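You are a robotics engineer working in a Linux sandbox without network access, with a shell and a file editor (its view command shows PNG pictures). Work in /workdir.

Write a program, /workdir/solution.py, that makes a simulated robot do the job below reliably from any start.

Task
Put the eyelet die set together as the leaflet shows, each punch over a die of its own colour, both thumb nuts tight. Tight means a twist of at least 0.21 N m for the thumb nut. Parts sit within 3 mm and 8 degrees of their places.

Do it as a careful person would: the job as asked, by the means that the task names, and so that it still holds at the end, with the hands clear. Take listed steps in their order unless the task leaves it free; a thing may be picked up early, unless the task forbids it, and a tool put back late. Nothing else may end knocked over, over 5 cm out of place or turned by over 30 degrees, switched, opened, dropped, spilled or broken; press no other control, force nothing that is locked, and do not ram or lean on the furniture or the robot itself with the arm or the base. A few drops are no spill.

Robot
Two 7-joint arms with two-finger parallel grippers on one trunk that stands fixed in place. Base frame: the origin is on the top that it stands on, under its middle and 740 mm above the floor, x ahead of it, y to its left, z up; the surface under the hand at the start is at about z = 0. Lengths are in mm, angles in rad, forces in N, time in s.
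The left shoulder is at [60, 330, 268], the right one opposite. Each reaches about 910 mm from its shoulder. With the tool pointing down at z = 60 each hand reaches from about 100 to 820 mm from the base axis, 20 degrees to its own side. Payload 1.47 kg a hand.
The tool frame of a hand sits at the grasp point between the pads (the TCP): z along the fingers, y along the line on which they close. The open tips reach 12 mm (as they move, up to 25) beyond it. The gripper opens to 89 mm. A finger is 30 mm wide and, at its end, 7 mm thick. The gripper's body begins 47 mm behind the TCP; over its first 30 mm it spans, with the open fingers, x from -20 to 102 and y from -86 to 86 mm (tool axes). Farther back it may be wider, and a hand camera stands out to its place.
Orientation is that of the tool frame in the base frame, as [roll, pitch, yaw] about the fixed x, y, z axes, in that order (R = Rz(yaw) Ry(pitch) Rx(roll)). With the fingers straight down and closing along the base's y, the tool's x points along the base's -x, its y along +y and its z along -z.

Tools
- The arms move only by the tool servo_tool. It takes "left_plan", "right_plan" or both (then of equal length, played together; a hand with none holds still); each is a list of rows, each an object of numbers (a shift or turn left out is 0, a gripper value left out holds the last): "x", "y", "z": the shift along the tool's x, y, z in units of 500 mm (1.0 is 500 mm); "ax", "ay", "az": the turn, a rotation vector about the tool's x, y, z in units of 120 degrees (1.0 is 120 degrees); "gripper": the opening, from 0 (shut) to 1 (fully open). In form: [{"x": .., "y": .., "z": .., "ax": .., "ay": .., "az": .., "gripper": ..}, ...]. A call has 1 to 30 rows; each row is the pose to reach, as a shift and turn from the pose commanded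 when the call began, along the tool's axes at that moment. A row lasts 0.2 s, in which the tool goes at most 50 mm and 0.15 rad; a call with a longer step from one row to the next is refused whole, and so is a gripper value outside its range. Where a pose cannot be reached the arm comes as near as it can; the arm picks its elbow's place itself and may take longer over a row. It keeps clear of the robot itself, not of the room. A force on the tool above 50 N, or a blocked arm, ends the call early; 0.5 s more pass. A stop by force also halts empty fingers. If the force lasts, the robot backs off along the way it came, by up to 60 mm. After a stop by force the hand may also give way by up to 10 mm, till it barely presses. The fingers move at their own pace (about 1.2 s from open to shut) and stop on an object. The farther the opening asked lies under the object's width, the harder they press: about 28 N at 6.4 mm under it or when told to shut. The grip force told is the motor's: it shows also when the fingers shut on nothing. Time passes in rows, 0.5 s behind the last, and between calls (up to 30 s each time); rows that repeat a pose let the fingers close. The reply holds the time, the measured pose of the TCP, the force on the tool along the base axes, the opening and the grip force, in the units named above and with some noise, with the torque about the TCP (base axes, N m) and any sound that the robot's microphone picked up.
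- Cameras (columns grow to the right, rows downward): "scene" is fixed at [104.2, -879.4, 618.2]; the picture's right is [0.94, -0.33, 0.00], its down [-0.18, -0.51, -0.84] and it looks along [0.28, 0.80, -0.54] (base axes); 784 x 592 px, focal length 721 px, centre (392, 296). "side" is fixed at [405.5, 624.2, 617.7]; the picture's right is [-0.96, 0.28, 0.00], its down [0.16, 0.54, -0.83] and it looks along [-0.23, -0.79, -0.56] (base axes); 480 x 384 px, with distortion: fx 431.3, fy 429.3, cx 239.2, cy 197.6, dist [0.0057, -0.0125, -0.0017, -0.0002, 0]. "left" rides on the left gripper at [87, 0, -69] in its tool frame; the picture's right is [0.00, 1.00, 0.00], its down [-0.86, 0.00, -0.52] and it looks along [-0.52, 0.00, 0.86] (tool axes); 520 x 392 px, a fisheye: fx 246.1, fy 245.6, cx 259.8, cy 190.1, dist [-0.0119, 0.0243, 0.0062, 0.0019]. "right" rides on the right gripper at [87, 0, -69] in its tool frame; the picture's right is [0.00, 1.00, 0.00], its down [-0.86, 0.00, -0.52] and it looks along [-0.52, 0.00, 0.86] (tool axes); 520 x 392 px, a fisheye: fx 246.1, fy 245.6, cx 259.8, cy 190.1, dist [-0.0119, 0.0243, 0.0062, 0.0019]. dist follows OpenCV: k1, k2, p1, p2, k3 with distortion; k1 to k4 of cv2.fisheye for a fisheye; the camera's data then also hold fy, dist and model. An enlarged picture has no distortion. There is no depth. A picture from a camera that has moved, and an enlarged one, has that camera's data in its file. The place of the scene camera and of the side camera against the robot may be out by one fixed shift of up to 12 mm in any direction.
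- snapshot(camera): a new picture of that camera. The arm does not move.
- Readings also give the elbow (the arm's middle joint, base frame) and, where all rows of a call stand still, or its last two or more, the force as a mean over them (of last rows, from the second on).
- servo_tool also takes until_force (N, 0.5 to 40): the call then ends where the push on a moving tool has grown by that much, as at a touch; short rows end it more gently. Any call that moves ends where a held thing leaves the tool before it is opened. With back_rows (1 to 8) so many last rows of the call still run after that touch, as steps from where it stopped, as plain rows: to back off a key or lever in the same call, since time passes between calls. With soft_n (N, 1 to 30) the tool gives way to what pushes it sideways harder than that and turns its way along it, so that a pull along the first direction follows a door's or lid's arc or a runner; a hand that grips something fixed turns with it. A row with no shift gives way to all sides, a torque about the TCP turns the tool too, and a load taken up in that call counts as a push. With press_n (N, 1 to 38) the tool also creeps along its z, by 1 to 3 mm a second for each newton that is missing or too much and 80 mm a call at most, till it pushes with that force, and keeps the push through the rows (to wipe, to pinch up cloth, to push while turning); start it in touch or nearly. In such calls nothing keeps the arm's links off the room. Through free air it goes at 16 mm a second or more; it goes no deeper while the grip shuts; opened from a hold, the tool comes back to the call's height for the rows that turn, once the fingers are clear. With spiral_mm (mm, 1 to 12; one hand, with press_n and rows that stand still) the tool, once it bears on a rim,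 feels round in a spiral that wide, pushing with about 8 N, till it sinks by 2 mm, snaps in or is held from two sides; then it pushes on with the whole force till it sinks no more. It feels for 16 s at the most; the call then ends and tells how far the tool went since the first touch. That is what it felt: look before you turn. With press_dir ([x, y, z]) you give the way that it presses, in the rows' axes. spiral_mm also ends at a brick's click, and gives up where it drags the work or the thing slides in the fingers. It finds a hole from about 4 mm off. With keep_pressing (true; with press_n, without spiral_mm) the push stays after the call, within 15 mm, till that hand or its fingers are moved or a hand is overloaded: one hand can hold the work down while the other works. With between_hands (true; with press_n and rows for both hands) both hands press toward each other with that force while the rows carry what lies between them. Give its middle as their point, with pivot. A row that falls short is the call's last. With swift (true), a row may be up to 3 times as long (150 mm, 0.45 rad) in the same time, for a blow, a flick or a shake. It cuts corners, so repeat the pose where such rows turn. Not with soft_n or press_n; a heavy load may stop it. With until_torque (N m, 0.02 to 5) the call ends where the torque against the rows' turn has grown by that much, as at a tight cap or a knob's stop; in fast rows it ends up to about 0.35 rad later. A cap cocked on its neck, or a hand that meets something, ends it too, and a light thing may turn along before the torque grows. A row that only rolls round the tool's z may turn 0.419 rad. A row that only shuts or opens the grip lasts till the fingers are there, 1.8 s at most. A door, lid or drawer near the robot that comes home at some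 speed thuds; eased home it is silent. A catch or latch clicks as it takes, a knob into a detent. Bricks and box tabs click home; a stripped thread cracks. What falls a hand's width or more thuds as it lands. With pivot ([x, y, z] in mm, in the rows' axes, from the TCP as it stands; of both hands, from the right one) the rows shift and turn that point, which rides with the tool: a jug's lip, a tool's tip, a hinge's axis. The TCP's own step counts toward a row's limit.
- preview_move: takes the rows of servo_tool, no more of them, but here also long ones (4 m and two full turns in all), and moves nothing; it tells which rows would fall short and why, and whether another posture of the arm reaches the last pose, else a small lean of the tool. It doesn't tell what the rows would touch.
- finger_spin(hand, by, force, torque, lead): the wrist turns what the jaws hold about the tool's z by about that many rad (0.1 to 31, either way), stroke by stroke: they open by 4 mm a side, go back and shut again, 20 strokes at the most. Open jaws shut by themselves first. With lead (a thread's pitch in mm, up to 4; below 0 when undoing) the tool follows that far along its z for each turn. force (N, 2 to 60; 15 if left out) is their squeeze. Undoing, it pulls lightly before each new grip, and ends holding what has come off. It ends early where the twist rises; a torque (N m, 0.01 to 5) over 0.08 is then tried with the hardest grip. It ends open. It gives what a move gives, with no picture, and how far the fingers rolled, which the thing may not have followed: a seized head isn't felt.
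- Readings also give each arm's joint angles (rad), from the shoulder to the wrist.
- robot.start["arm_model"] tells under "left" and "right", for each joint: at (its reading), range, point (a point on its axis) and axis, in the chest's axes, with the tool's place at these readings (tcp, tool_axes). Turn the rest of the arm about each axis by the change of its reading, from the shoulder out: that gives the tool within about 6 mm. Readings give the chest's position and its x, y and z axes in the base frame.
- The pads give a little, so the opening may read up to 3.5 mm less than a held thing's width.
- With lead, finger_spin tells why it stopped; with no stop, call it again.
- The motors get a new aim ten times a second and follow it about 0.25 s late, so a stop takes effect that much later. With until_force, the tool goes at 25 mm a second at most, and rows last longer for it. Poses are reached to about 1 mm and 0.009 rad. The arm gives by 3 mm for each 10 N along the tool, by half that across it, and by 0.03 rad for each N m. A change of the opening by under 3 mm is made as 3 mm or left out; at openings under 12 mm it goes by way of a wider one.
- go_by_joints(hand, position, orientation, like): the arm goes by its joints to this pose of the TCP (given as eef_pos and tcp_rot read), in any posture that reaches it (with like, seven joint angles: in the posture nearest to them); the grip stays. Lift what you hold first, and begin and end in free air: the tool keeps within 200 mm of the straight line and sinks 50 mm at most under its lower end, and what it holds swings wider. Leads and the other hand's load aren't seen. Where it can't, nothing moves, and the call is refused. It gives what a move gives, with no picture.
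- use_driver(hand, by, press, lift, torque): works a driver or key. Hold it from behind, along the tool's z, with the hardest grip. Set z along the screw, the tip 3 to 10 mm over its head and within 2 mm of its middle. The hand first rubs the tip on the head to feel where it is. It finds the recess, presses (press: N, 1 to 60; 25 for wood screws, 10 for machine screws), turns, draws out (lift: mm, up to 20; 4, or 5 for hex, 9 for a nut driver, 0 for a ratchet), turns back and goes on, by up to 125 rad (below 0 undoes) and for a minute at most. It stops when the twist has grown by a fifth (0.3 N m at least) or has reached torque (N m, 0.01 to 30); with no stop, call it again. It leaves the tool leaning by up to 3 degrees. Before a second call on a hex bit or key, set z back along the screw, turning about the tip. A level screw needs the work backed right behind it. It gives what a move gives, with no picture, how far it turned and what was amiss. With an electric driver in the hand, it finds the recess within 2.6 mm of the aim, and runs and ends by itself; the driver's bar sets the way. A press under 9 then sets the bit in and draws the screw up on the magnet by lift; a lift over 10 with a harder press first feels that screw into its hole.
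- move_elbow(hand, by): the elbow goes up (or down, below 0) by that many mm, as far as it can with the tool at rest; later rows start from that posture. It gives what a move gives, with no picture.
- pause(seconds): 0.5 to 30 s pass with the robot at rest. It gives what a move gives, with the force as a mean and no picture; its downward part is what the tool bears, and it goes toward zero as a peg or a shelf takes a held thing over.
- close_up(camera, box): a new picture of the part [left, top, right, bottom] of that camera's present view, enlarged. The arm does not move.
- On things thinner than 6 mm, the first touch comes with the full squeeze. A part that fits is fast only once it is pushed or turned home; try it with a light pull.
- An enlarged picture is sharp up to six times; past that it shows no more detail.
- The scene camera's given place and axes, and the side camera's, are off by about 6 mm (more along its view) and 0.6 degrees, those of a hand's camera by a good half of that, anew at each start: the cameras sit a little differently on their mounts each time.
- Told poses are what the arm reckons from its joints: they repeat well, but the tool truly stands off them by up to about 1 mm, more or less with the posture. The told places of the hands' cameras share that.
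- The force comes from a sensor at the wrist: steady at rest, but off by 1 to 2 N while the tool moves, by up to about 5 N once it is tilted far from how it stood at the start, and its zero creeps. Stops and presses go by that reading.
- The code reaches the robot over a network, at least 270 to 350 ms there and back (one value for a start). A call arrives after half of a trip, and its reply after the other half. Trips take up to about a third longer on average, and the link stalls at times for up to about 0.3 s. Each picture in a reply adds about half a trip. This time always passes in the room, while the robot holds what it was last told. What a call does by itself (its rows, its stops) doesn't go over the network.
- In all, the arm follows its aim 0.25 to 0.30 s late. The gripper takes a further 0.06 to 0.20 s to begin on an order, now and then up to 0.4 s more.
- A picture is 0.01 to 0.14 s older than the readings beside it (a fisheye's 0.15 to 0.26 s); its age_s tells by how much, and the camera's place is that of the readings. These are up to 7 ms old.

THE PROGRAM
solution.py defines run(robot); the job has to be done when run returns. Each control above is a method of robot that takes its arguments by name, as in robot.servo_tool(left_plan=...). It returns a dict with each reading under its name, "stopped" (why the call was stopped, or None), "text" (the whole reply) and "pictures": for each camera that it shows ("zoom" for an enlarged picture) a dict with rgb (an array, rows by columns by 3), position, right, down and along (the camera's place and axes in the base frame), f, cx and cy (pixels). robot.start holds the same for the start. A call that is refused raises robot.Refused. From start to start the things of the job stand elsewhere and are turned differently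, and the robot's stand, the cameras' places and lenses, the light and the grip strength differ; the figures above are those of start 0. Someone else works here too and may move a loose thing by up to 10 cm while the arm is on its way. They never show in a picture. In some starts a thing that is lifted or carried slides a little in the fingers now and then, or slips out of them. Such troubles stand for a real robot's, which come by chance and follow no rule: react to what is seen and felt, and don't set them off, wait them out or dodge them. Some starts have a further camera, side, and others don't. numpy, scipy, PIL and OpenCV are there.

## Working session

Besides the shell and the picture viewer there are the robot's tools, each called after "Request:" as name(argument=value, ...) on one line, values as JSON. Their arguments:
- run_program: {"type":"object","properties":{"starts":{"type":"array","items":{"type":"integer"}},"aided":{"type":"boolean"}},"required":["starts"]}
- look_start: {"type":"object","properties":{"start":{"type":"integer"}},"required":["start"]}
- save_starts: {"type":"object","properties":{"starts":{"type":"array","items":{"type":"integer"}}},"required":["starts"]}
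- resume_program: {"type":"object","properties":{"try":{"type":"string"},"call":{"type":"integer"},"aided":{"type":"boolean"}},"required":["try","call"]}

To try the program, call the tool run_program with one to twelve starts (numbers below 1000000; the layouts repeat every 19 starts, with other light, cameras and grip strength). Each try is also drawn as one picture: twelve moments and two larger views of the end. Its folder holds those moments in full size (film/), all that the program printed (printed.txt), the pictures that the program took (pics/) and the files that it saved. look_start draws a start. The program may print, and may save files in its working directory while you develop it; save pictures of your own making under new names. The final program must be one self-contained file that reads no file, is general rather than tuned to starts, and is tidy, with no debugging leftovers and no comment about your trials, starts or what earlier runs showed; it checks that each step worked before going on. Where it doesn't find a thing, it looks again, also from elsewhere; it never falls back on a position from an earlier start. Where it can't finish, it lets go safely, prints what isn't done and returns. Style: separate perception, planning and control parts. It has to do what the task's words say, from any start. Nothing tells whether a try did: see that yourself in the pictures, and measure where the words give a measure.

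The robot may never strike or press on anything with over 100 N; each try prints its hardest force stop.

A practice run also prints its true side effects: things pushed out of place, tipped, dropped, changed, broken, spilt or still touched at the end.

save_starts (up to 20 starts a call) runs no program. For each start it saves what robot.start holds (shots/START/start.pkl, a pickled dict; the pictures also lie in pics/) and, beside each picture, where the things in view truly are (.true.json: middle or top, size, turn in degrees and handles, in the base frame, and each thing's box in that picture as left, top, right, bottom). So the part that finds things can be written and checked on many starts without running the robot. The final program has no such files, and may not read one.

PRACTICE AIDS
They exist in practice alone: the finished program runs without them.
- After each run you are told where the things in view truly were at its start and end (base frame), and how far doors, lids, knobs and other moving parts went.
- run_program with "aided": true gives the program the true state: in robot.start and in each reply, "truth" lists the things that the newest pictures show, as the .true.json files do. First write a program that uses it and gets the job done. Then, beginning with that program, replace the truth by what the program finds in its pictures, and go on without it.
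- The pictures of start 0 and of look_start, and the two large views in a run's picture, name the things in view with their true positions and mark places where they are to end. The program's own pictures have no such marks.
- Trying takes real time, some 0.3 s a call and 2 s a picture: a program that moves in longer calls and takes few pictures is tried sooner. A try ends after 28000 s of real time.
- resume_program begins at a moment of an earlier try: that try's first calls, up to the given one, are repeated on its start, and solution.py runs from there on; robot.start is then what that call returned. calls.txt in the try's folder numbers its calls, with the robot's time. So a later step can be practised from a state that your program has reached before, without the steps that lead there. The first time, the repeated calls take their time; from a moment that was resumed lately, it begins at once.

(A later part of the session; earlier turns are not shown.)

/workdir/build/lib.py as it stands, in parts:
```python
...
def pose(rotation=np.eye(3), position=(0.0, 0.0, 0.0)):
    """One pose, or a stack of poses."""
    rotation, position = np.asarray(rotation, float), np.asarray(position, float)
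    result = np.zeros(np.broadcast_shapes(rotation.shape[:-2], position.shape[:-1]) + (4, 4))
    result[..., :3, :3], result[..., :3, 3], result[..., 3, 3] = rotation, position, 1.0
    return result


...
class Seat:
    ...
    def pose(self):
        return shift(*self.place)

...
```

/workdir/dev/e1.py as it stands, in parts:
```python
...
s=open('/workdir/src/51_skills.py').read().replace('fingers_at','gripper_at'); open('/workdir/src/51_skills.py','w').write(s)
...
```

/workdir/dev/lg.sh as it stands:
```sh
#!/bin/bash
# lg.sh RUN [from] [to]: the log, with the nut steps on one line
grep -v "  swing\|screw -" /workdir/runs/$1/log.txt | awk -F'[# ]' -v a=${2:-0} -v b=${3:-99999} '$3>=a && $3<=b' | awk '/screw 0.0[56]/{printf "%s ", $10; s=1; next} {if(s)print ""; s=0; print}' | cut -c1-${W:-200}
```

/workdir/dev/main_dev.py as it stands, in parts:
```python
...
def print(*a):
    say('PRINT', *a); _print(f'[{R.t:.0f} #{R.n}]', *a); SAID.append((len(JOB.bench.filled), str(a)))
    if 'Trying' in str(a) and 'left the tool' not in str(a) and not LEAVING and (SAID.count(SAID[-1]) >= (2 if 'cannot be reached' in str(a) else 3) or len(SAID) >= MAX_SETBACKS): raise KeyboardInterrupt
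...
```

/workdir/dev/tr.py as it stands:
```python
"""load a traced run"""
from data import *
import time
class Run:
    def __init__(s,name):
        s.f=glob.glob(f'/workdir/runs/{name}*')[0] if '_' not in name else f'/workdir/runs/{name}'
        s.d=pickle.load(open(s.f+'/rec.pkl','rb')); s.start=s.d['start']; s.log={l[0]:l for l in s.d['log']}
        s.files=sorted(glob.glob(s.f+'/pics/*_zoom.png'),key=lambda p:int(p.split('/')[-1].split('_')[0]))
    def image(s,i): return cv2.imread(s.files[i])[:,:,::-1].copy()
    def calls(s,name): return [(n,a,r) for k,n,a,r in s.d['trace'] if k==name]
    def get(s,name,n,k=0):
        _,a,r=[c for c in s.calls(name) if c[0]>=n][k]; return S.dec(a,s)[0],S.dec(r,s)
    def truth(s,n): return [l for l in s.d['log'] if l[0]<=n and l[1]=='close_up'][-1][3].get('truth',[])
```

```bash
cd /workdir/dev; cat > t_ins.py <<'E'
from tr import *
run,a,b,name=sys.argv[1],int(sys.argv[2]),int(sys.argv[3]),sys.argv[4]
R=Run(run)
for n in range(a,b):
    _,nm,kw,r=R.log[n]
    if nm=='close_up' or not isinstance(r,dict): continue
    side='left' if 'left_plan' in kw or kw.get('hand')=='left' else 'right'
    T={t['name']:t for t in r.get('truth',[])}; p=T.get(name,{}); s=T.get('die shoe',{})
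    P=S.pose(S.Rotation.from_euler('xyz',r[side+'_tcp_rot']).as_matrix(),r[side+'_eef_pos'])
    print(n,len(kw.get(side+'_plan',[])),'*' if r['stopped'] else ' ',r[side+'_eef_pos'],'F',r[side+'_ft_force'],'M',r[side+'_moment'],'g',r[side+'_finger_force'],'|',p.get('centre'),p.get('foot_top_z'),p.get('yaw'),p.get('tilt'),'|',s.get('centre'),s.get('yaw'))
E
python3 t_ins.py 036_start43 486 506 'striker plate'; W=210 ./lg.sh 036_start43 478 490 | grep -v plan_move; python3 t_ins.py 036_start45 348 366 'punch holder';  W=210 ./lg.sh 036_start45 340 356 | grep -v plan_move; W=210 ./lg.sh 036_start45 742 757 | grep -v plan_move; W=210 ./lg.sh 036_start45 829 840 | grep -v plan_move; python3 - <<'E'
from tr import *
R=Run('036_start43'); print(R.log[491][3]['text'][:900])
E
```

```text
487 2   [154.5, -53.6, 152.2] F [-0.6, -0.5, -4.5] M [0.1, -0.09, -0.03] g 27.6 | [151.0, -54.0, 133.0] [129.0, 138.0] 180.0 0 | [151.0, -132.0, 60.0] 0.0
489 2   [154.6, -134.0, 150.5] F [-0.1, -0.7, -4.5] M [0.08, -0.02, -0.04] g 27.4 | [151.0, -134.0, 126.0] [122.0, 131.0] 180.0 0 | [151.0, -132.0, 60.0] 0.0
490 2   [155.5, -134.4, 148.2] F [-0.3, -0.6, -4.9] M [0.09, -0.06, -0.03] g 27.4 | [152.0, -135.0, 124.0] [119.0, 129.0] 180.0 0 | [151.0, -132.0, 60.0] 0.0
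491 14 * [155.1, -134.6, 126.9] F [-0.4, -0.3, -4.9] M [0.12, -0.02, -0.06] g 27.6 | [151.0, -135.0, 103.0] [98.0, 108.0] -180.0 0 | [151.0, -132.0, 60.0] 0.0
492 2   [155.1, -134.6, 129.0] F [-4.8, -0.6, -6.2] M [0.11, 0.03, -0.04] g 27.7 | [151.0, -135.0, 105.0] [100.0, 109.0] -180.0 0 | [151.0, -132.0, 60.0] 0.0
493 1   [154.9, -134.6, 130.5] F [-0.7, -0.4, -4.7] M [0.11, 0.0, -0.05] g 27.7 | [151.0, -135.0, 106.0] [102.0, 111.0] -180.0 0 | [151.0, -132.0, 60.0] 0.0
494 7 * [154.2, -134.6, 118.2] F [-0.2, -1.0, -3.5] M [0.11, 0.06, -0.02] g 27.8 | [151.0, -135.0, 94.0] [90.0, 99.0] -180.0 0 | [151.0, -132.0, 60.0] 0.0
495 1   [154.2, -134.1, 121.1] F [-0.6, -1.5, -5.0] M [0.12, -0.07, -0.07] g 27.7 | [151.0, -134.0, 97.0] [92.0, 101.0] -180.0 0 | [151.0, -132.0, 60.0] 0.0
496 1   [155.3, -133.9, 121.6] F [-7.3, -1.4, -5.1] M [0.06, 0.18, -0.06] g 28.1 | [151.0, -134.0, 97.0] [93.0, 102.0] -180.0 0 | [151.0, -132.0, 60.0] 0.0
497 4 * [155.2, -133.9, 120.2] F [-3.5, -3.4, -2.4] M [0.02, 0.04, -0.28] g 27.4 | [151.0, -134.0, 96.0] [91.0, 101.0] -180.0 0 | [151.0, -132.0, 60.0] 0.0
498 1   [155.2, -133.9, 122.2] F [-7.8, -1.6, -5.9] M [0.08, 0.15, -0.01] g 27.9 | [151.0, -134.0, 98.0] [94.0, 103.0] -180.0 0 | [151.0, -132.0, 60.0] 0.0
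499 1   [155.8, -134.6, 123.0] F [-10.4, 0.1, -7.1] M [0.09, 0.17, -0.02] g 28.3 | [152.0, -135.0, 99.0] [94.0, 103.0] -180.0 0 | [152.0, -132.0, 60.0] 0.0
500 4 * [155.9, -134.5, 122.7] F [-0.2, -0.6, -4.9] M [0.11, 0.0, -0.04] g 27.3 | [152.0, -135.0, 98.0] [94.0, 103.0] -180.0 0 | [152.0, -132.0, 60.0] 0.0
501 2   [155.8, -135.1, 126.1] F [-0.3, -0.7, -5.4] M [0.12, -0.05, -0.04] g 27.6 | [152.0, -135.0, 102.0] [97.0, 106.0] -180.0 0 | [152.0, -132.0, 60.0] 0.0
502 1   [156.0, -134.3, 124.9] F [-7.1, -0.7, -4.4] M [0.14, -0.01, -0.03] g 28.0 | [152.0, -135.0, 101.0] [97.0, 105.0] -180.0 0 | [152.0, -132.0, 60.0] 0.0
503 5 * [156.1, -134.6, 123.3] F [-4.0, -1.7, -4.9] M [0.11, 0.18, -0.05] g 27.9 | [152.0, -135.0, 99.0] [95.0, 103.0] -180.0 0 | [152.0, -132.0, 60.0] 0.0
504 2   [156.0, -135.0, 125.6] F [-7.3, -0.2, -7.4] M [0.12, 0.1, -0.03] g 27.8 | [152.0, -135.0, 102.0] [97.0, 106.0] -180.0 0 | [152.0, -132.0, 60.0] 0.0
505 1   [156.4, -135.1, 126.0] F [-13.4, -0.8, -7.2] M [0.1, 0.24, -0.03] g 28.2 | [153.0, -135.0, 102.0] [98.0, 106.0] -180.0 0 | [152.0, -132.0, 60.0] 0.0
[1068 #480 p180]   fit_in_hand striker plate[ 151.9 -135.2  136.3] tilt0.2 m0.80 t1.00 e337 | d[-0.05 -0.15  0.32] tilt0 dyaw-179.68 moved[ 0.03  0.   -0.24] rot0.1 
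[1070 #482 p181]   fit_die_set die shoe[ 151.4 -131.7   60.3] tilt0.0 m0.69 t0.00 e265 | d[0.44 0.31 0.31] tilt0 dyaw-0.05 moved[0.29 0.74 0.06] 
[1075 #486 p182]   fit_in_hand striker plate[ 150.8 -134.   132.6] tilt0.2 m0.82 t1.00 e348 | d[-0.16  0.02 -0.43] tilt0 dyaw179.75 moved[-0.13  0.04  0.25] rot0.1 
[1077 #488 p183]   fit_die_set die shoe[ 151.8 -131.6   60.4] tilt0.1 m0.71 t0.00 e312 | d[0.81 0.45 0.43] tilt0 dyaw0.14 moved[0.38 0.23 0.18] 
348 25 * [344.7, -112.1, 99.6] F [-0.7, 0.2, -3.3] M [0.0, 0.08, -0.08] g 26.3 | [345.0, -116.0, 83.0] [76.0, 91.0] -85.0 0 | [347.0, -116.0, 60.0] -85.0
349 2   [344.7, -112.3, 102.1] F [-2.6, -0.2, -4.1] M [0.03, 0.05, -0.09] g 26.0 | [345.0, -116.0, 86.0] [78.0, 94.0] -85.0 0 | [347.0, -116.0, 60.0] -85.0
350 1   [344.8, -112.5, 103.0] F [-3.5, 1.7, -3.8] M [0.0, 0.05, -0.05] g 25.9 | [345.0, -116.0, 87.0] [80.0, 94.0] -85.0 0 | [347.0, -116.0, 60.0] -85.0
351 7 * [344.8, -112.7, 99.9] F [-1.1, 2.8, -3.7] M [0.0, 0.07, -0.02] g 25.9 | [345.0, -116.0, 84.0] [76.0, 91.0] -85.0 0 | [347.0, -116.0, 60.0] -85.0
352 2   [344.9, -112.5, 102.0] F [-3.0, 5.3, -5.2] M [0.17, 0.07, -0.11] g 25.4 | [345.0, -116.0, 86.0] [79.0, 93.0] -85.0 1 | [347.0, -116.0, 60.0] -85.0
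353 1   [344.8, -112.5, 102.5] F [-3.7, 7.7, -6.1] M [0.19, 0.1, -0.15] g 24.8 | [345.0, -116.0, 87.0] [79.0, 94.0] -85.0 0 | [347.0, -116.0, 60.0] -85.0
354 7 * [344.6, -112.7, 103.0] F [-1.8, 2.7, -3.4] M [0.09, 0.04, -0.04] g 25.2 | [345.0, -116.0, 87.0] [80.0, 94.0] -85.0 0 | [347.0, -116.0, 60.0] -85.0
355 1   [345.0, -112.9, 105.6] F [-3.3, 5.6, -5.6] M [0.23, 0.08, -0.1] g 26.0 | [345.0, -117.0, 89.0] [82.0, 97.0] -85.0 0 | [347.0, -116.0, 60.0] -85.0
356 1   [345.0, -112.9, 105.9] F [-4.6, 10.2, -5.7] M [0.17, 0.11, -0.2] g 25.3 | [345.0, -117.0, 90.0] [82.0, 97.0] -85.0 0 | [347.0, -116.0, 60.0] -85.0
357 8 * [344.9, -112.9, 106.3] F [-0.8, 0.4, -2.5] M [0.05, 0.03, -0.02] g 25.8 | [345.0, -117.0, 90.0] [83.0, 97.0] -85.0 0 | [347.0, -116.0, 60.0] -85.0
358 1   [344.9, -113.1, 108.4] F [0.0, 0.0, -3.0] M [0.02, 0.02, -0.01] g 26.3 | [345.0, -117.0, 92.0] [85.0, 100.0] -85.0 0 | [347.0, -116.0, 60.0] -85.0
359 1   [344.8, -112.9, 109.5] F [-2.8, 4.3, -3.6] M [0.1, 0.08, -0.08] g 25.6 | [345.0, -117.0, 94.0] [86.0, 101.0] -85.0 0 | [347.0, -116.0, 60.0] -85.0
360 1   [344.9, -112.9, 109.5] F [-2.9, 4.3, -3.4] M [0.1, 0.06, -0.09] g 25.9 | [345.0, -117.0, 94.0] [86.0, 101.0] -85.0 0 | [347.0, -116.0, 60.0] -85.0
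361 1   [344.9, -113.0, 109.5] F [-2.8, 4.2, -3.4] M [0.11, 0.08, -0.1] g 25.8 | [345.0, -117.0, 94.0] [86.0, 101.0] -85.0 0 | [347.0, -116.0, 60.0] -85.0
362 9 * [344.8, -113.0, 106.3] F [-0.8, 2.6, -3.1] M [0.07, 0.04, -0.03] g 25.8 | [345.0, -117.0, 90.0] [83.0, 97.0] -85.0 0 | [347.0, -116.0, 60.0] -85.0
363 1   [345.2, -112.9, 107.8] F [-2.2, 5.9, -5.8] M [0.1, 0.07, -0.15] g 25.3 | [345.0, -117.0, 92.0] [84.0, 99.0] -85.0 1 | [347.0, -116.0, 60.0] -85.0
364 1   [345.0, -113.1, 109.9] F [-3.8, 10.0, -5.8] M [0.14, 0.08, -0.18] g 25.7 | [345.0, -117.0, 94.0] [86.0, 101.0] -85.0 0 | [347.0, -116.0, 60.0] -85.0
365 1   [345.0, -113.1, 109.9] F [-3.6, 9.8, -5.7] M [0.17, 0.1, -0.19] g 25.7 | [345.0, -117.0, 94.0] [86.0, 101.0] -85.0 0 | [347.0, -116.0, 60.0] -85.0
[760 #343 p127]   fit_in_hand punch holder[ 345.  -115.2  136.1] tilt0.1 m0.89 t1.00 e394 | d[0.05 0.84 0.09] tilt1 dyaw-0.64 moved[ 0.03  0.04 -0.09] rot0.1 
[762 #345 p128]   fit_die_set die shoe[ 347.6 -115.9   60.6] tilt0.1 m0.66 t0.66 e532 | d[0.61 0.06 0.57] tilt0 dyaw-0.45 moved[ 0.06 -0.69  0.32] 
[771 #348 p128]    stop: stopped in row 22 (right hand): the force on the tool changed by as much as was asked; the [ 344.7 -112.1   99.6] F [-0.7, 0.2, -3.3] M [0.0, 0.08, -0.08] gap 42.0 []
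[775 #351 p128]    stop: stopped in row 4 (right hand): the force on the tool changed by as much as was asked; the  [ 344.8 -112.7   99.9] F [-1.1, 2.8, -3.7] M [0.0, 0.07, -0.02] gap 42.0 []
[779 #354 p128]    stop: stopped in row 3 (right hand): the force on the tool changed by as much as was asked; the  [ 344.6 -112.7  103. ] F [-1.8, 2.7, -3.4] M [0.09, 0.04, -0.04] gap 42.0 []
left_eef_pos: [269.7, 749.9, 310.7]
[1637 #746 p258]   fit_in_hand thumb nut[488.9   3.3   7.5] tilt0.2 m0.66 t0.99 e73 moved[-0.39  0.15  0.05] rot0.4 
[1643 #749 p259]   fit_in_hand thumb nut[340.5 -45.5 139.1] tilt0.3 m0.67 t0.95 e72 moved[ 0.08  0.02 -0.06] rot0.1 
[1643 #750 p260]   fit_die_set die shoe[ 348.8 -119.8   59. ] tilt0.2 m0.81 t0.49 e457 | d[ 0.79 -0.85 -0.96] tilt0 dyaw0.06 moved[-0.15 -0.57 -1.21] 
[1648 #753 p261]   fit_in_hand thumb nut[339.5 -45.3 135. ] tilt0.5 m0.66 t0.93 e69 moved[ 0.09 -0.03 -0.05] rot0.1 
[1648 #754 p262]   fit_die_set die shoe[ 348.4 -119.3   59.1] tilt0.3 m0.82 t0.45 e456 | d[ 0.36 -0.34 -0.95] tilt0 dyaw0.03 moved[-0.47  0.52 -1.2 ] 
[1654 #756 p262]    stop: stopped in row 6 (left hand): the force on the tool changed by as much as was asked; the c [340.1 -44.3 142.6] F [-0.2, 0.3, -0.1] M [-0.03, 0.01, 0.01] gap 28.7 []
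[1771 #829 p274]   fit_die_set die shoe[ 349.  -119.9   59.6] tilt0.3 m0.76 t0.56 e414 | d[ 0.99 -0.86 -0.37] tilt0 dyaw0.02 moved[ 0.18 -0.2  -0.62] 
[1776 #831 p274]    stop: stopped in row 5 (left hand): the force on the tool changed by as much as was asked; the c [340.3 -45.7 146.6] F [-0.3, 0.4, -1.3] M [0.01, 0.02, 0.01] gap 29.9 []
[1780 #834 p274]    stop: stopped in row 4 (left hand): the force on the tool changed by as much as was asked; the c [340.  -45.6 146.9] F [-0.2, 0.7, -0.1] M [0.01, 0.07, 0.01] gap 29.9 []
[1785 #837 p274]    stop: stopped in row 5 (left hand): the force on the tool changed by as much as was asked; the c [340.9 -44.2 147.8] F [0.0, 0.3, -0.2] M [0.0, 0.0, 0.01] gap 29.9 []
[1789 #840 p274]    stop: stopped in row 4 (left hand): the force on the tool changed by as much as was asked; the c [341.1 -46.2 147.8] F [0.0, 0.4, 0.1] M [-0.05, 0.03, 0.02] gap 29.9 []
t: 1084.2
left_eef_pos: [269.1, 749.4, 309.7]
left_tcp_rot: [3.138, 0.002, 0.79]
left_ft_force: [0.5, -0.1, -0.4]
left_moment: [0.04, 0.08, 0.0]
left_finger_gap: 24.4
left_finger_force: 0.0
left_joint angles: [-0.082, -0.065, -0.997, 1.845, -0.052, 1.335, -0.276]
left_elbow: [65.8, 375.0, 562.1]
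right_eef_pos: [155.1, -134.6, 126.9]
right_tcp_rot: [-3.137, -0.003, 0.004]
right_ft_force: [-0.4, -0.3, -4.9]
right_moment: [0.12, -0.02, -0.06]
right_finger_gap: 42.0
right_finger_force: 27.6
right_joint angles: [0.632, -0.965, 0.555, 2.997, 0.513, 1.086, 0.714]
right_elbow: [-129.9, -434.8, 470.9]
right joints allow a turn about the tool's z of: [2.967, -5.236]
chest position: [0.0, -0.1, 267.9]
chest axes: [[1.0, 0.0, 0.0], [0.0, 1.0, 0.0], [0.0, 0.0, 1.0]]
stopped in row 11 (right hand): the force on the tool changed by as much as was asked; the commanded pose now lies on the row's line, as
```

```bash
cd /workdir; grep -h "insert drop -2" runs/03[3-6]*/log.txt | sed 's/.*at\[//; s/\].*//' | awk '{printf "%s ",$3}'; echo; for f in runs/03[3-6]*/log.txt; do awk '/FILL/{p=$5" "$6} /fit_die_set/{c=0} /stop:.*asked/{c++} /insert drop/{n[p]++; s[p]=s[p] c} END{for(k in n) print k,s[k]}' $f; done | sort | awk '{k=$1" "($2~/^[0-9-]/?"":$2); a[k]=a[k]" "$NF} END{for(k in a) print k":"a[k]}'; cat dev/t_plan.py | head -30; cat dev/par.sh
```

```text
1.01 -0.03 0.7 1.34 -0.07 0.85 0.74 0.18 0.64 1.69 0.44 0.98 0.97 0.27 0.28 -0.43 -0.06 0.34 1. 0.36 
eyelet punch: 00 00 00 00 00 00 00 00 00 00 01 10
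striker plate: 0 0 0 0 0 0 0 0 0 1
spring : 0 0 0 0 0 0 0 0 0 0 0 0 0 0 0 0 0 0 0 0 0 0 0 1
hook punch: 0 00 00 00 00 00 00 00 00 00 00
edge fence: 0 0 0 0 0 0 0 0 0 0 0 00
thumb nut: 11 11 11 11 11 12 13 21 21 51
punch holder: 0 0 0 0 0 0 0 0 0 0 0 0
eyelet die: 00 00 00 00 00 00 00 00 00 00 00 00 01
collar : 0 0 0 0 0 0 0 0 0 0 0 0 0 0 0 0 0 0 0 0
hook die: 00 00 00 00 00 00 00 00 00 00 01 1 10
from t_small import *
import types
def bench_for(n):
    d=load(n); L=large(n); B=S.Bench()
    B.leaflets=[t for t in L if t.shape is S.LEAFLET]; B.boards=[t for t in L if t.shape.colour=='wood']
    B.shoe=[t for t in L if t.shape is S.SHOE][0].pose; B.parts=[t for t in L if t.shape in S.PLATES]
    F=[S.Thing(SH[a],p,m,t,e) for a,p,m,t,e in pickle.load(open(f'/workdir/build/small{n}.pkl','rb'))]
    import os
    if os.path.exists(f'/workdir/build/close{n}.pkl'):
        B.parts+=[S.Thing(SH[r[4]],r[5],r[6],r[7],r[8]) for r in pickle.load(open(f'/workdir/build/close{n}.pkl','rb'))]
    else:
        for t in small_truth(d): B.parts.append(min(F,key=lambda f:S.norm(f.centre-t['centre'])))
        B.parts+=sorted([f for f in F if f.shape is S.NUT and f.centre[1]<B.border],key=lambda f:-f.evidence)[:2]
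    arms=[]
    for s in('right','left'):
        k=S.Kinematics(d['start'],s); a=types.SimpleNamespace(kinematics=k,troubles=[],side=s,joints=k.rest); arms.append(a)
    return B,arms
def desc(m):
    g=m.grip; lean=np.degrees(np.arctan2(-g.held[0,2],-g.held[2,2]))
    return f"c{m.cost:.0f} lean{lean:.0f} g{g.cost:.0f} p{m.pick.cost:.0f} way{len(m.pick.way)} gap+{m.pick.gap-g.width:.0f}"+('' if m.rest is None else f' REST tilt{np.degrees(np.arccos(m.rest[2,2])):.0f}')
def run_plan(B,arms,out):
    J=S.Job.__new__(S.Job); J.bench=B; J.worker=types.SimpleNamespace(arms=arms,arm=arms[0])
    for seat in S.SEATS:
        P=B.candidates(seat); t0=time.time()
        if not P: out.append(f'  missing {seat.shape.name}'); B.filled+=(seat,); continue
        p,a,m=J.choose(P,seat,arms) or (P[0],None,None); dt=time.time()-t0
        if m is None or m.cost>19 or dt>12 or m.rest is not None: out.append(f"  {seat.shape.name}{seat.place[0]} at({p.centre[0]:.0f},{p.centre[1]:.0f}) tilt{tilt(p):.0f}: {(a.side[0]+' '+desc(m)) if m else 'NONE'} {dt:.0f}s")
        B.forget(p); B.filled+=(seat,)
if __name__=='__main__':
  for n in map(int,sys.argv[1:]):
#!/bin/bash
# par.sh script [layouts...] : one process for each layout, two at a time
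s=$1; shift; L="$@"; [ -z "$L" ] && L=$(seq 0 18)
rm -f /tmp/par_*.txt
echo $L | tr ' ' '\n' | OMP_NUM_THREADS=1 OPENBLAS_NUM_THREADS=1 xargs -P2 -I{} sh -c "python3 $s {} > /tmp/par_{}.txt 2>&1"
for n in $L; do cat /tmp/par_$n.txt; done
```

```bash
cd /workdir; wc -l src/*.py; cat src/34_bench.py
```

```text
    22 src/00_head.py
   163 src/10_geometry.py
   293 src/20_shapes.py
    64 src/25_robot_model.py
   132 src/30_view.py
    75 src/31_fit.py
   182 src/32_search.py
   182 src/33_find.py
   207 src/34_bench.py
    56 src/40_kinematics.py
   163 src/41_routes.py
   334 src/42_grasps.py
   147 src/50_arm.py
   353 src/51_skills.py
   157 src/60_job.py
  2530 total
def credit(part):
    """The evidence for a part, less if it matches as poorly as chance likenesses do."""
    return part.evidence * ramp(part.match, *((0.3, 0.6) if part.shape.is_round else (0.2, 0.4)))


def is_convincing(part):
    return credit(part) > 25


def coarse_clues(views):
    return [Clues(view, 3, screens=TRUNK) for view in views]


class Bench:
    """What is known of the things on the bench, and of how far the die set has got."""

    AREA = ((-10, 640), (-660, 480))

    def __init__(self):
        self.leaflets, self.boards, self.parts = [], [], []
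        self.shoe, self.filled = None, ()

    @property
    def die_set(self):
        return Thing(assembled(self.filled), self.shoe)

    @property
    def standing(self):
        """All that is larger than a round part."""
        plates = [part for part in self.parts if not part.shape.is_round]
        return self.leaflets + self.boards + [self.die_set] * (self.shoe is not None) + plates

    @property
    def border(self):
        """The y at which the things of the job next door begin."""
        heels = [board.centre[1] + 95 for board in self.boards if board.shape is HEEL_BOARD]
        return min(heels, default=self.AREA[1][1])

    def ranked(self, shape):
        return sorted((part for part in self.parts if part.shape is shape), key=credit)[::-1]

    def loose(self, shape):
        """The parts of a kind that are really there; beyond those missing, only the plainest."""
        missing = (sum(seat.shape is shape for seat in SEATS)
                   - sum(seat.shape is shape for seat in self.filled))
        return [part for rank, part in enumerate(self.ranked(shape))
                if rank < missing and is_convincing(part) or credit(part) > 100]

    def obstacles(self, without=None):
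        """All that the arm has to keep clear of."""
        things = self.standing + [part for shape in ROUND_PARTS for part in self.loose(shape)]
        solids = solids_of(thing for thing in things
                           if thing is not without and thing.shape is not LEAFLET)
        solids += [solid.grown([3, 10, 3]) for solid in solids_of(self.leaflets)] or [BACKDROP]
        next_door = box((150, 900), (self.border, 1200), (0, 100))
        return [TABLE, WALL, *TRUNK, *SHOULDERS, next_door] + solids

    def candidates(self, seat):
        """The likeliest parts for the seat; any that have ended up on the shoe come first."""
        parts = self.loose(seat.shape)
        on_shoe = [part for part in parts
                   if self.die_set.solids[0].distance(part.centre * [1, 1, 0]) < 1]
        return on_shoe or parts or self.ranked(seat.shape)[:1]

    def take(self, part):
        """Strike a part that is now in the hand off the list, and mere likenesses of it too."""
        others = [other for other in self.loose(part.shape) if other is not part]
        self.parts = [other for other in self.parts if other.shape is not part.shape] + others

    def forget(self, part):
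        self.parts = [other for other in self.parts if other is not part]

    def forget_near(self, point):
        self.parts = [part for part in self.parts if norm((part.centre - point)[:2]) > 10]

    def note_filled(self, seat):
        self.filled += (seat,)
        self.forget_near(Thing(seat.shape, self.shoe @ seat.pose).centre)

    def find_die_set(self, views, area):
        """Look for the die set in the area; returns whether it is there."""
        found = find_large(assembled(self.filled), coarse_clues(views), area, [])
        if found:
            self.shoe = found.pose
        return found is not None

    def take_stock(self, views):
        """Find everything anew in a survey of the whole bench."""
        self.list_large_things(coarse_clues(views))
        self.update_round_parts(views, self.AREA, 1.0)

    def list_large_things(self, all_clues):
        self.leaflets, self.boards, self.parts = find_leaflets(all_clues), [], []
        for shape in (TOOL_BOARD, HEEL_BOARD, *self.missing_plates(), RACK):
            self.add_large(shape, all_clues, self.AREA)

    def missing_plates(self):
        known = [item.shape for item in self.parts + list(self.filled)]
        return [shape for shape in PLATES if shape not in known]

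    def add_large(self, shape, all_clues, area):
        found = find_large(shape, all_clues, area, self.standing)
        if found:
            (self.parts if shape in PLATES else self.boards).append(found)

    def update(self, views, point, half_width, tolerance):
        """Find anew what lies around the point."""
        area = square_around(point, half_width)
        for thing in self.standing:
            if thing.shape is not LEAFLET and near_solids(thing.solids, point, half_width):
                self.follow(thing, views)
        for shape in self.missing_plates():
            self.add_large(shape, coarse_clues(views), area)
        self.update_round_parts(views, area, tolerance)

    def follow(self, thing, views):
        """Correct the pose of a large thing, even if it has been moved."""
        others = [other for other in self.standing if other.shape is not thing.shape]
        freedom = LOOSE_PLATE if thing.shape in PLATES else FLAT
        fit = refine(thing, views, freedom / 2, solids_of(others), COARSE_TO_FINE[1:-1])
        if fit.match < 0.3 and fit.evidence < -60:
            area = square_around(thing.centre, 130)
            fit = find_large(thing.shape, coarse_clues(views), area, others)
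        if fit is None:
            self.forget(thing)
        elif fit.match > 0.3 and thing.shape is assembled(self.filled):
            self.shoe = fit.pose
        elif fit.match > 0.3:
            thing.pose, thing.match, thing.evidence = fit.pose, fit.match, fit.evidence

    def update_round_parts(self, views, area, tolerance):
        area = area[0], (area[1][0], min(area[1][1], max(self.border, area[1][0] + 10)))
        before = [part for part in self.parts
                  if part.shape.is_round and lies_within(part.centre, area)]
        seated = [Thing(seat.shape, self.shoe @ seat.pose) for seat in self.filled
                  if seat.shape.is_round]
        found = find_round_parts(views, area, self.standing, solids_of(seated), before, tolerance)
        self.parts = [part for part in self.parts if part not in before]
        others = solids_of(part for part in self.parts if part.shape.is_round)
        self.parts += [part for part in found
                       if lies_within(part.centre, area) and not sinks_into(part, others)]

    def inspect(self, part, views):
        """The part as close views of it show it, or None if it is not there."""
        expected = part.centre
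        self.update(views, expected, 50, 0.5)
        rivals = [other for other in self.parts
                  if other.shape is part.shape and norm(other.centre - expected) < 30]
        self.parts = [other for other in self.parts if other not in rivals or is_convincing(other)]
        found = min(filter(is_convincing, rivals), default=None,
                    key=lambda other: norm(other.centre - expected))
        if found and not found.shape.is_round:
            others = solids_of(other for other in self.standing if other is not found)
            frame = slide_and_flip(found, views, LOOSE_PLATE, others, (-9, 0, 9)).pose
            roll = np.arctan2(frame[2, 1], frame[2, 2])
            found.pose = frame @ turn(X, -roll) if abs(roll) < 0.06 else frame
        return found


def calibrate(camera, die_set, views):
    """Find how the camera sits on its mount from varied views of the die set; returns its fit."""
    camera.mount[:] = np.eye(4)
    reaches = np.repeat(COARSE_TO_FINE, [1, 2, 2, 1, 1, 1, 1, 2])
    return refine(die_set, views, 1.25 * FLAT, TRUNK, reaches, mount=camera.mount)


def fit_die_set(die_set, views, occluders):
    """The die set as it appears from where the hand is, with the arm's own small errors."""
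    guesses = [die_set.pose @ shift(x, y) for x, y in ((0, 0), (5, 5), (5, -5), (-5, 5), (-5, -5))]
    return likeliest([refine(Thing(die_set.shape, guess), views, NEARLY_FLAT, TRUNK + occluders,
                             COARSE_TO_FINE) for guess in guesses])


def fit_in_hand(part, view, occluders, just_gripped):
    """The part between the pads, which keep it from moving in any way but along them.

    When just gripped it is still at its known height; later on it can only have slid up or down.
    """
    tool = view.tool
    in_plane = unit(Z - tool[:3, 1] * tool[2, 1])
    pivot = frame_along(in_plane, np.cross(tool[:3, 1], in_plane), part.centre)
    across, upward = (2.5, 0.5) if just_gripped else (0.6, 1.5)
    freedom = [across, 0.4, upward, 0.015, 0.12, 0.015]
    xs, angles = ((0, -4, 4), (0, -0.2, 0.2)) if part.shape.is_round else (range(-18, 19, 6), [0])
    slides = [(x, 0) for x in xs] if just_gripped else [(0, z) for z in (0, -4, -8, 4)]
    fits = []
    for (x, z), angle in itertools.product(slides, angles):
        guess = pivot @ shift(x, 0, z) @ turn(Y, angle) @ inverse(pivot) @ part.pose
        fit = refine(Thing(part.shape, guess), [view], freedom, occluders,
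                     (2, 1.5, 1, 0.7, 0.5, 0.35, 0.3), pivot)
        fits.append(replace(fit, evidence=fit.evidence - 4 * bool(x or z or angle)))
    return best_fit(fits)


def off_seat(part, seat, shoe):
    """About how many mm the part is from lying in the seat."""
    error, middle = inverse(shoe @ seat.pose) @ part.pose, part.shape.middle
    return norm(apply(error, middle) - middle) + 10 * norm(error[:2, 2])


def fit_at_seat(die_set, seat, views):
    """The part in its seat, or on its way down to it."""
    place = die_set.pose @ seat.pose
    heights = np.arange(0, min(seat.depth, 60) + 1, 3.0)
    freedom = [0.6, 0.6, 2, 0.04, 0.04, 0.01]
    return likeliest([refine(Thing(seat.shape, place @ shift(z=height)), views, freedom,
                             die_set.solids, (1.5, 1, 0.7, 0.5)) for height in heights])
```

```bash
cd /workdir; cat src/51_skills.py
```

```text
class Worker:
    """The robot at the bench, with one arm at work and the other parked."""

    NUDGES = ((1.2, 0), (-1.2, 0), (0, 1), (0, -1), (2.4, 0), (-2.4, 0), (3.6, 0), (-3.6, 0))
    SNUG, TWISTS = 0.12, (0.29, 0.29, 0.28, 0.27, 0.26, 0.25, 0.24, 0.23)

    def __init__(self, robot):
        self.arms = [Arm(robot, side) for side in ("right", "left")]
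        self.arm, self.bench = self.arms[0], Bench()
        self.way_back, self.disturbed, self.unchecked = [], [], None

    # Getting about

    def go(self, goal):
        self.arm.raise_elbow()
        route = plan_route(self.arm, goal, self.arm.body, self.bench.obstacles())
        if route is None:
            self.arm.troubles.append(goal)
            raise OutOfReach("there is no clear way for the arm")
        self.arm.follow(route)

    def park(self, arm):
        if norm(arm.pose[:3, 3] - arm.park[:3, 3]) > 20:
            self.arm = arm
            self.go(arm.park)

    def use(self, arm):
        for other in self.arms:
            if other is not arm:
                self.park(other)
        self.arm = arm

    def descend(self, way):
        """Feel along a way, from its end at travel height down to its first pose."""
        for above, below in zip(way[:0:-1], way[-2::-1]):
            self.way_back.insert(0, above)
            if self.arm.feel(below):
                self.arm.troubles.append(way[0])
                self.disturbed.append(way[0][:3, 3])
                raise Setback("the hand met something on its way down")

    def withdraw(self):
        """Go back up to travel height the way the hand came, gently at first."""
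        arm = self.arm
        way, self.way_back = self.way_back[:-1], []
        if way:
            arm.move(*way, step=10)
        top = arm.body.lifted(arm.pose)
        rise = top[2, 3] - arm.pose[2, 3]
        if rise > 5:
            heights = np.cumsum([3, 5, 7, 10, 15] + [20] * 10)
            with contextlib.suppress(OutOfReach):
                arm.play(list(shift(z=np.r_[heights[heights < rise], rise]) @ arm.pose))

    def recover(self):
        """Come back to an empty hand at travel height, and look over what has been disturbed."""
        arm = self.arm
        if arm.grip:
            arm.set_gap(0)
            if not arm.holds:
                self.disturbed.append(arm.pose[:3, 3])
                arm.grip = None
        self.withdraw()
        if arm.grip:
            self.put_down()
        while self.disturbed:
            self.look_around(self.disturbed.pop())

    # Looking

    def look(self, target, distance, half_width, count, varied=False):
        """Views of the target from up to so many directions."""
        arm, views = self.arm, []
        solids = self.bench.obstacles()
        for tool in plan_looks(arm, target, distance, count, solids, arm.body, varied):
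            with contextlib.suppress(OutOfReach):
                self.go(tool)
                views.append(arm.view(target, half_width))
        return views

    def look_closely(self, thing, count):
        half_width = max(85, thing.shape.reach + 25)
        return self.look(thing.centre, max(240, 2.3 * half_width), half_width, count)

    def sweep(self, targets, count=1):
        """Wide views of all the targets on the table that the arm can get a look at."""
        return [view for x, y in targets for view in self.look(np.r_[x, y, 0.0], 380, 165, count)]

    def look_around(self, point):
        """Find anew what lies within a hand's length of the point."""
        point = np.r_[np.clip(point[0], 130, 520), point[1], 10]
        views = self.sweep(point[:2] + 60 * np.array([[1, 1], [1, -1], [-1, -1], [-1, 1]]))
        if views:
            self.bench.update(views, point, 170, 1.0)

    def step_aside(self):
        """Move a wide plate in the hand out of the camera's sight of what is below it."""
        arm, solids = self.arm, self.bench.obstacles()
        tools = arm.pose @ shift(y=[-80, 80, -60, 60])
        costs = postures(arm, tools, solids)[1] + [0, 0, 3, 3]
        costs[arm.body.clearance(tools, solids, 3) < 3] = np.inf
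        if np.isinf(costs.min()):
            arm.troubles.append(arm.pose)
            raise Setback("there is no room to look past the plate")
        arm.move(tools[costs.argmin()])

    def sight_die_set(self, seat):
        """The die set as the camera shows it from where the hand is."""
        arm, bench, here = self.arm, self.bench, self.arm.pose
        if arm.grip and arm.grip.shape in (HOLDER, STRIKER):
            self.step_aside()
        in_the_way = gripper_at(arm.pose, arm.gap)
        if arm.grip:
            in_the_way += Thing(arm.grip.shape, arm.pose @ arm.grip.held).solids
        view = arm.view(apply(bench.shoe, np.multiply(seat.place, [0.5, 0.5, 1])), 115)
        found = fit_die_set(bench.die_set, [view], [solid.grown(2) for solid in in_the_way])
        if found.match < 0.42 or found.evidence < 30:
            self.disturbed.append(bench.die_set.centre)
            raise Setback("the die set is not where it was")
        if arm.pose is not here:
            arm.move(here)
        bench.shoe = levelled(found.pose)
        return found.pose

    def sight_held_part(self, just_gripped=False):
        """Measure how the part sits between the fingers; returns how well the picture matches."""
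        arm, grip = self.arm, self.arm.grip
        if not arm.holds:
            raise Setback(f"the {grip.shape.name} is not in the hand")
        part = Thing(grip.shape, arm.pose @ grip.held)
        view = arm.view(part.centre, grip.shape.reach + 16)
        around = near_solids(self.bench.obstacles(), part.centre, 120)
        found = fit_in_hand(part, view, around + gripper_at(arm.pose, grip.width), just_gripped)
        if found.match > 0.35 and found.evidence > 10:
            arm.grip = replace(grip, held=inverse(arm.pose) @ found.pose)
        return found.match

    def check_seat(self, seat):
        """Whether the part is down in its seat; one that is stuck on its way counts as loose."""
        bench = self.bench
        expected = Thing(seat.shape, bench.shoe @ seat.pose)
        views = self.look_closely(expected, 2)
        if not views:
            raise Setback("the seat cannot be seen")
        die_set = fit_die_set(bench.die_set, views, expected.solids)
        part = fit_at_seat(die_set, seat, views)
        self.unchecked = None
        if part.match > 0.4 and part.evidence > 15 and off_seat(part, seat, die_set.pose) < 2.5:
            bench.shoe = levelled(die_set.pose)
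            bench.note_filled(seat)
        elif is_convincing(part):
            bench.forget_near(part.centre)
            bench.parts.append(part)
        else:
            self.disturbed.append(expected.centre)
        return seat in bench.filled

    # Handling

    def pick(self, part, transfer):
        arm, grip, visit = self.arm, transfer.grip, transfer.pick
        arm.set_gap(visit.gap)
        self.go(visit.hover)
        occluders = self.bench.obstacles(without=part) + gripper_at(arm.pose, arm.gap)
        seen = refine(part, [arm.view(part.centre, part.shape.reach + 30)], [1, 1, 0, 0, 0, 0],
                      occluders, COARSE_TO_FINE[2:-1])
        if seen.match < 0.2 and seen.evidence < -8:
            self.disturbed.append(part.centre)
            raise Setback(f"the {part.shape.name} has been moved")
        correction = (seen.centre - part.centre) * (seen.match > 0.4)
        self.descend([shift(*correction) @ tool for tool in visit.way])
        arm.set_gap(0)
        arm.grip, least_match = grip, 0.0 if part.shape.is_round else 0.45
        if arm.holds:
            self.bench.take(part)
        if not arm.holds or self.sight_held_part(just_gripped=True) < least_match:
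            arm.troubles.append(visit.tool)
            self.disturbed.append(part.centre)
            self.let_go(visit.gap)
            raise Setback(f"the fingers did not get a good hold of the {part.shape.name}")
        self.withdraw()

    def let_go(self, gap):
        self.arm.grip = None
        self.arm.set_gap(gap)
        self.withdraw()

    def put_down(self, rest=None):
        """Leave the held part on the table."""
        arm, shape = self.arm, self.arm.grip.shape
        self.sight_held_part()
        rest, visit = plan_lay_down(arm, rest, self.bench.obstacles())
        self.go(visit.hover)
        if not arm.feel(shift(z=12) @ visit.tool):
            arm.feel(visit.tool, step=2.5)
        self.bench.parts.append(Thing(shape, rest, match=1.0, evidence=500.0))
        self.let_go(visit.gap)

    def drag(self, part):
        """Draw a part that cannot be gripped into the open, with the finger tips on its top."""
        arm = self.arm
        plan = plan_drag(arm, part, self.bench.obstacles(without=part))
        if plan is None:
            raise Setback(f"the {part.shape.name} cannot be reached where it lies")
        tool, way = plan
        arm.set_gap(0)
        self.go(arm.body.lifted(tool))
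        self.disturbed.append(part.centre)
        if arm.feel(shift(z=-4) @ tool, step=3):
            arm.move(shift(z=-0.6 if part.shape.is_round else -2.5) @ arm.pose)
            arm.move(shift(*way) @ arm.pose, step=3, until_force=2 * arm.TOUCH)

    def hover_over(self, seat):
        """Hold the part high above its seat; returns the visit planned and the seat's pose."""
        arm, place = self.arm, None
        for _ in range(4):
            visit = plan_seating(arm, seat, self.bench, as_it_is=place is not None)
            if visit is None:
                break
            if place is not None and not differ(arm.pose, visit.hover, 20, 0.2):
                return visit, place
            self.go(visit.hover)
            self.sight_held_part()
            place = self.sight_die_set(seat) @ seat.pose
        raise Setback(f"held like this, the {seat.shape.name} cannot go to its seat")

    def insert(self, seat, place, drop):
        """Lower the part into its seat, feeling for the opening if it meets the rim."""
        arm, offset, nudges = self.arm, np.zeros(3), list(self.NUDGES)
        upright, height = arm.pose, seat.depth + 4
        sideways = frame_along(Z, np.cross(arm.pose[:3, 1], Z))
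        for _ in range(len(nudges) + 3):
            arm.move(tool_over(shift(*offset) @ place, height, upright, arm.grip), step=3)
            free = arm.force
            if not arm.feel(tool_over(shift(*offset) @ place, drop, upright, arm.grip), step=2.5):
                return
            reached = (inverse(place) @ arm.pose @ arm.grip.held)[2, 3]
            if reached < max(*seat.drops, 0) + 2:
                return
            push, height = arm.force - free, reached + 3
            if norm(push[:2]) > max(1.5, 0.3 * abs(push[2])):
                offset = offset + 0.6 * unit(push * [1, 1, 0])
            elif nudges:
                offset = rotate(sideways, [*nudges.pop(0), 0])
            arm.move(shift(z=3) @ arm.pose, step=3)
        raise Setback(f"the {seat.shape.name} does not go in")

    def set_in(self, seat):
        """Take the held part to its seat and leave it there."""
        arm, self.unchecked = self.arm, seat
        visit, place = self.hover_over(seat)
        arm.move(tool_over(place, (inverse(place) @ arm.pose @ arm.grip.held)[2, 3], arm.pose,
                           arm.grip), step=10)
        if arm.feel(tool_over(place, seat.depth + 8, arm.pose, arm.grip)):
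            raise Setback("the hand met something above the seat")
        self.sight_held_part()
        place = self.sight_die_set(seat) @ seat.pose
        self.insert(seat, place, visit.drop)
        if seat.shape is NUT:
            self.start_thread(place)
        self.let_go(visit.gap)

    def start_thread(self, place):
        """Give the nut that bears on its stud a first turn, about its own axis."""
        arm = self.arm
        _, angle = plan_stroke(arm, arm.grip, place, self.bench.obstacles())
        angles = np.arange(0.12, angle + 0.06, 0.12)
        places = arm.pose @ arm.grip.held @ turn(Z, -angles)
        places = shift(z=-THREAD_LEAD * angles) @ places
        arm.play(list(places @ inverse(arm.grip.held)), until_torque=self.SNUG)

    # Turning the nuts

    def reach_for_nut(self, seat):
        """Bring the better placed hand over the nut.

        Returns its pose for turning the nut, and the angle by which it can turn from there.
        """
        down = shift(*seat.place[:2], COLLAR_TOP)
        strokes = {arm: plan_stroke(arm, TURNING_GRIP, self.bench.shoe @ down,
                                    self.bench.obstacles()) for arm in self.arms}
        arm = max(strokes, key=lambda arm: min(strokes[arm][1], 2.0) + 0.1 * (arm is self.arm))
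        start, stroke = strokes[arm]
        if stroke < 1:
            raise Setback("there is no room to turn the nut")
        self.use(arm)
        arm.set_gap(TURNING_GAP)
        self.go(arm.body.lifted(start @ inverse(TURNING_GRIP.held), TRAVEL_HEIGHT + 10))
        tool = tool_over(self.sight_die_set(seat) @ down, 0.0, arm.pose, TURNING_GRIP)
        arm.move(shift(z=arm.pose[2, 3] - tool[2, 3]) @ tool)
        return tool, stroke

    def feel_height(self, gap, expected):
        """Lower the finger tips onto a surface; returns how far above the expected level it is."""
        arm, above = self.arm, self.arm.pose
        level = expected + tip_reach(gap)
        arm.set_gap(gap)
        touched = arm.feel(shift(z=level - 5 - above[2, 3]) @ above, step=2)
        height = arm.pose[2, 3] - level
        arm.move(above, step=10)
        arm.set_gap(TURNING_GAP)
        if not touched:
            raise Setback("the fingers felt nothing below them")
        return height

    @contextlib.contextmanager
    def holding_nut(self):
        """Grip the nut for one stroke, and turn the open hand back after it."""
        arm, start, wrist = self.arm, self.arm.pose, self.arm.joints[6]
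        try:
            arm.set_gap(0)
            if abs(arm.gap - NUT.grip_width) > 3:
                raise Setback("the fingers did not close on the nut")
            yield
        finally:
            arm.set_gap(TURNING_GAP)
        arm.screw(-abs(arm.joints[6] - wrist), 0.4)
        arm.move(start)

    def run_nut(self, seat, clearance):
        """Run the nut down until it is only so far above its collar, or comes snug."""
        tool, stroke = self.reach_for_nut(seat)
        plate = self.feel_height(NUT.grip_width + 6.5, COLLAR_TOP - COLLAR.height)
        if abs(plate) > 5:
            raise Setback("the fingers did not get past the nut")
        for _ in range(3):
            nut = self.feel_height(13.0, COLLAR_TOP + NUT.height)
            angle = (nut - plate - clearance) / THREAD_LEAD
            if angle < 2.5:
                return True
            self.descend([tool, self.arm.pose])
            count = int(angle / stroke) + 1
            for _ in range(count):
                with self.holding_nut():
                    if self.arm.screw(angle / count, 0.3, until_torque=self.SNUG):
                        return True
            self.arm.move(self.way_back.pop(), step=10)
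        raise Setback("the nut does not go down")

    def tighten(self, seat):
        """Turn the nut on in small steps until the wrist has shown thrice that it is tight."""
        tool, _ = self.reach_for_nut(seat)
        arm, proofs = self.arm, 0
        self.descend([tool, arm.pose])
        for twist in self.TWISTS:
            untwisted = arm.moment[2]
            with self.holding_nut():
                for _ in range(18):
                    arm.screw(0.055, 0.3)
                    proofs += arm.moment[2] - untwisted > twist
                    if proofs == 3:
                        return True
        raise Setback("the nut does not come tight")
```

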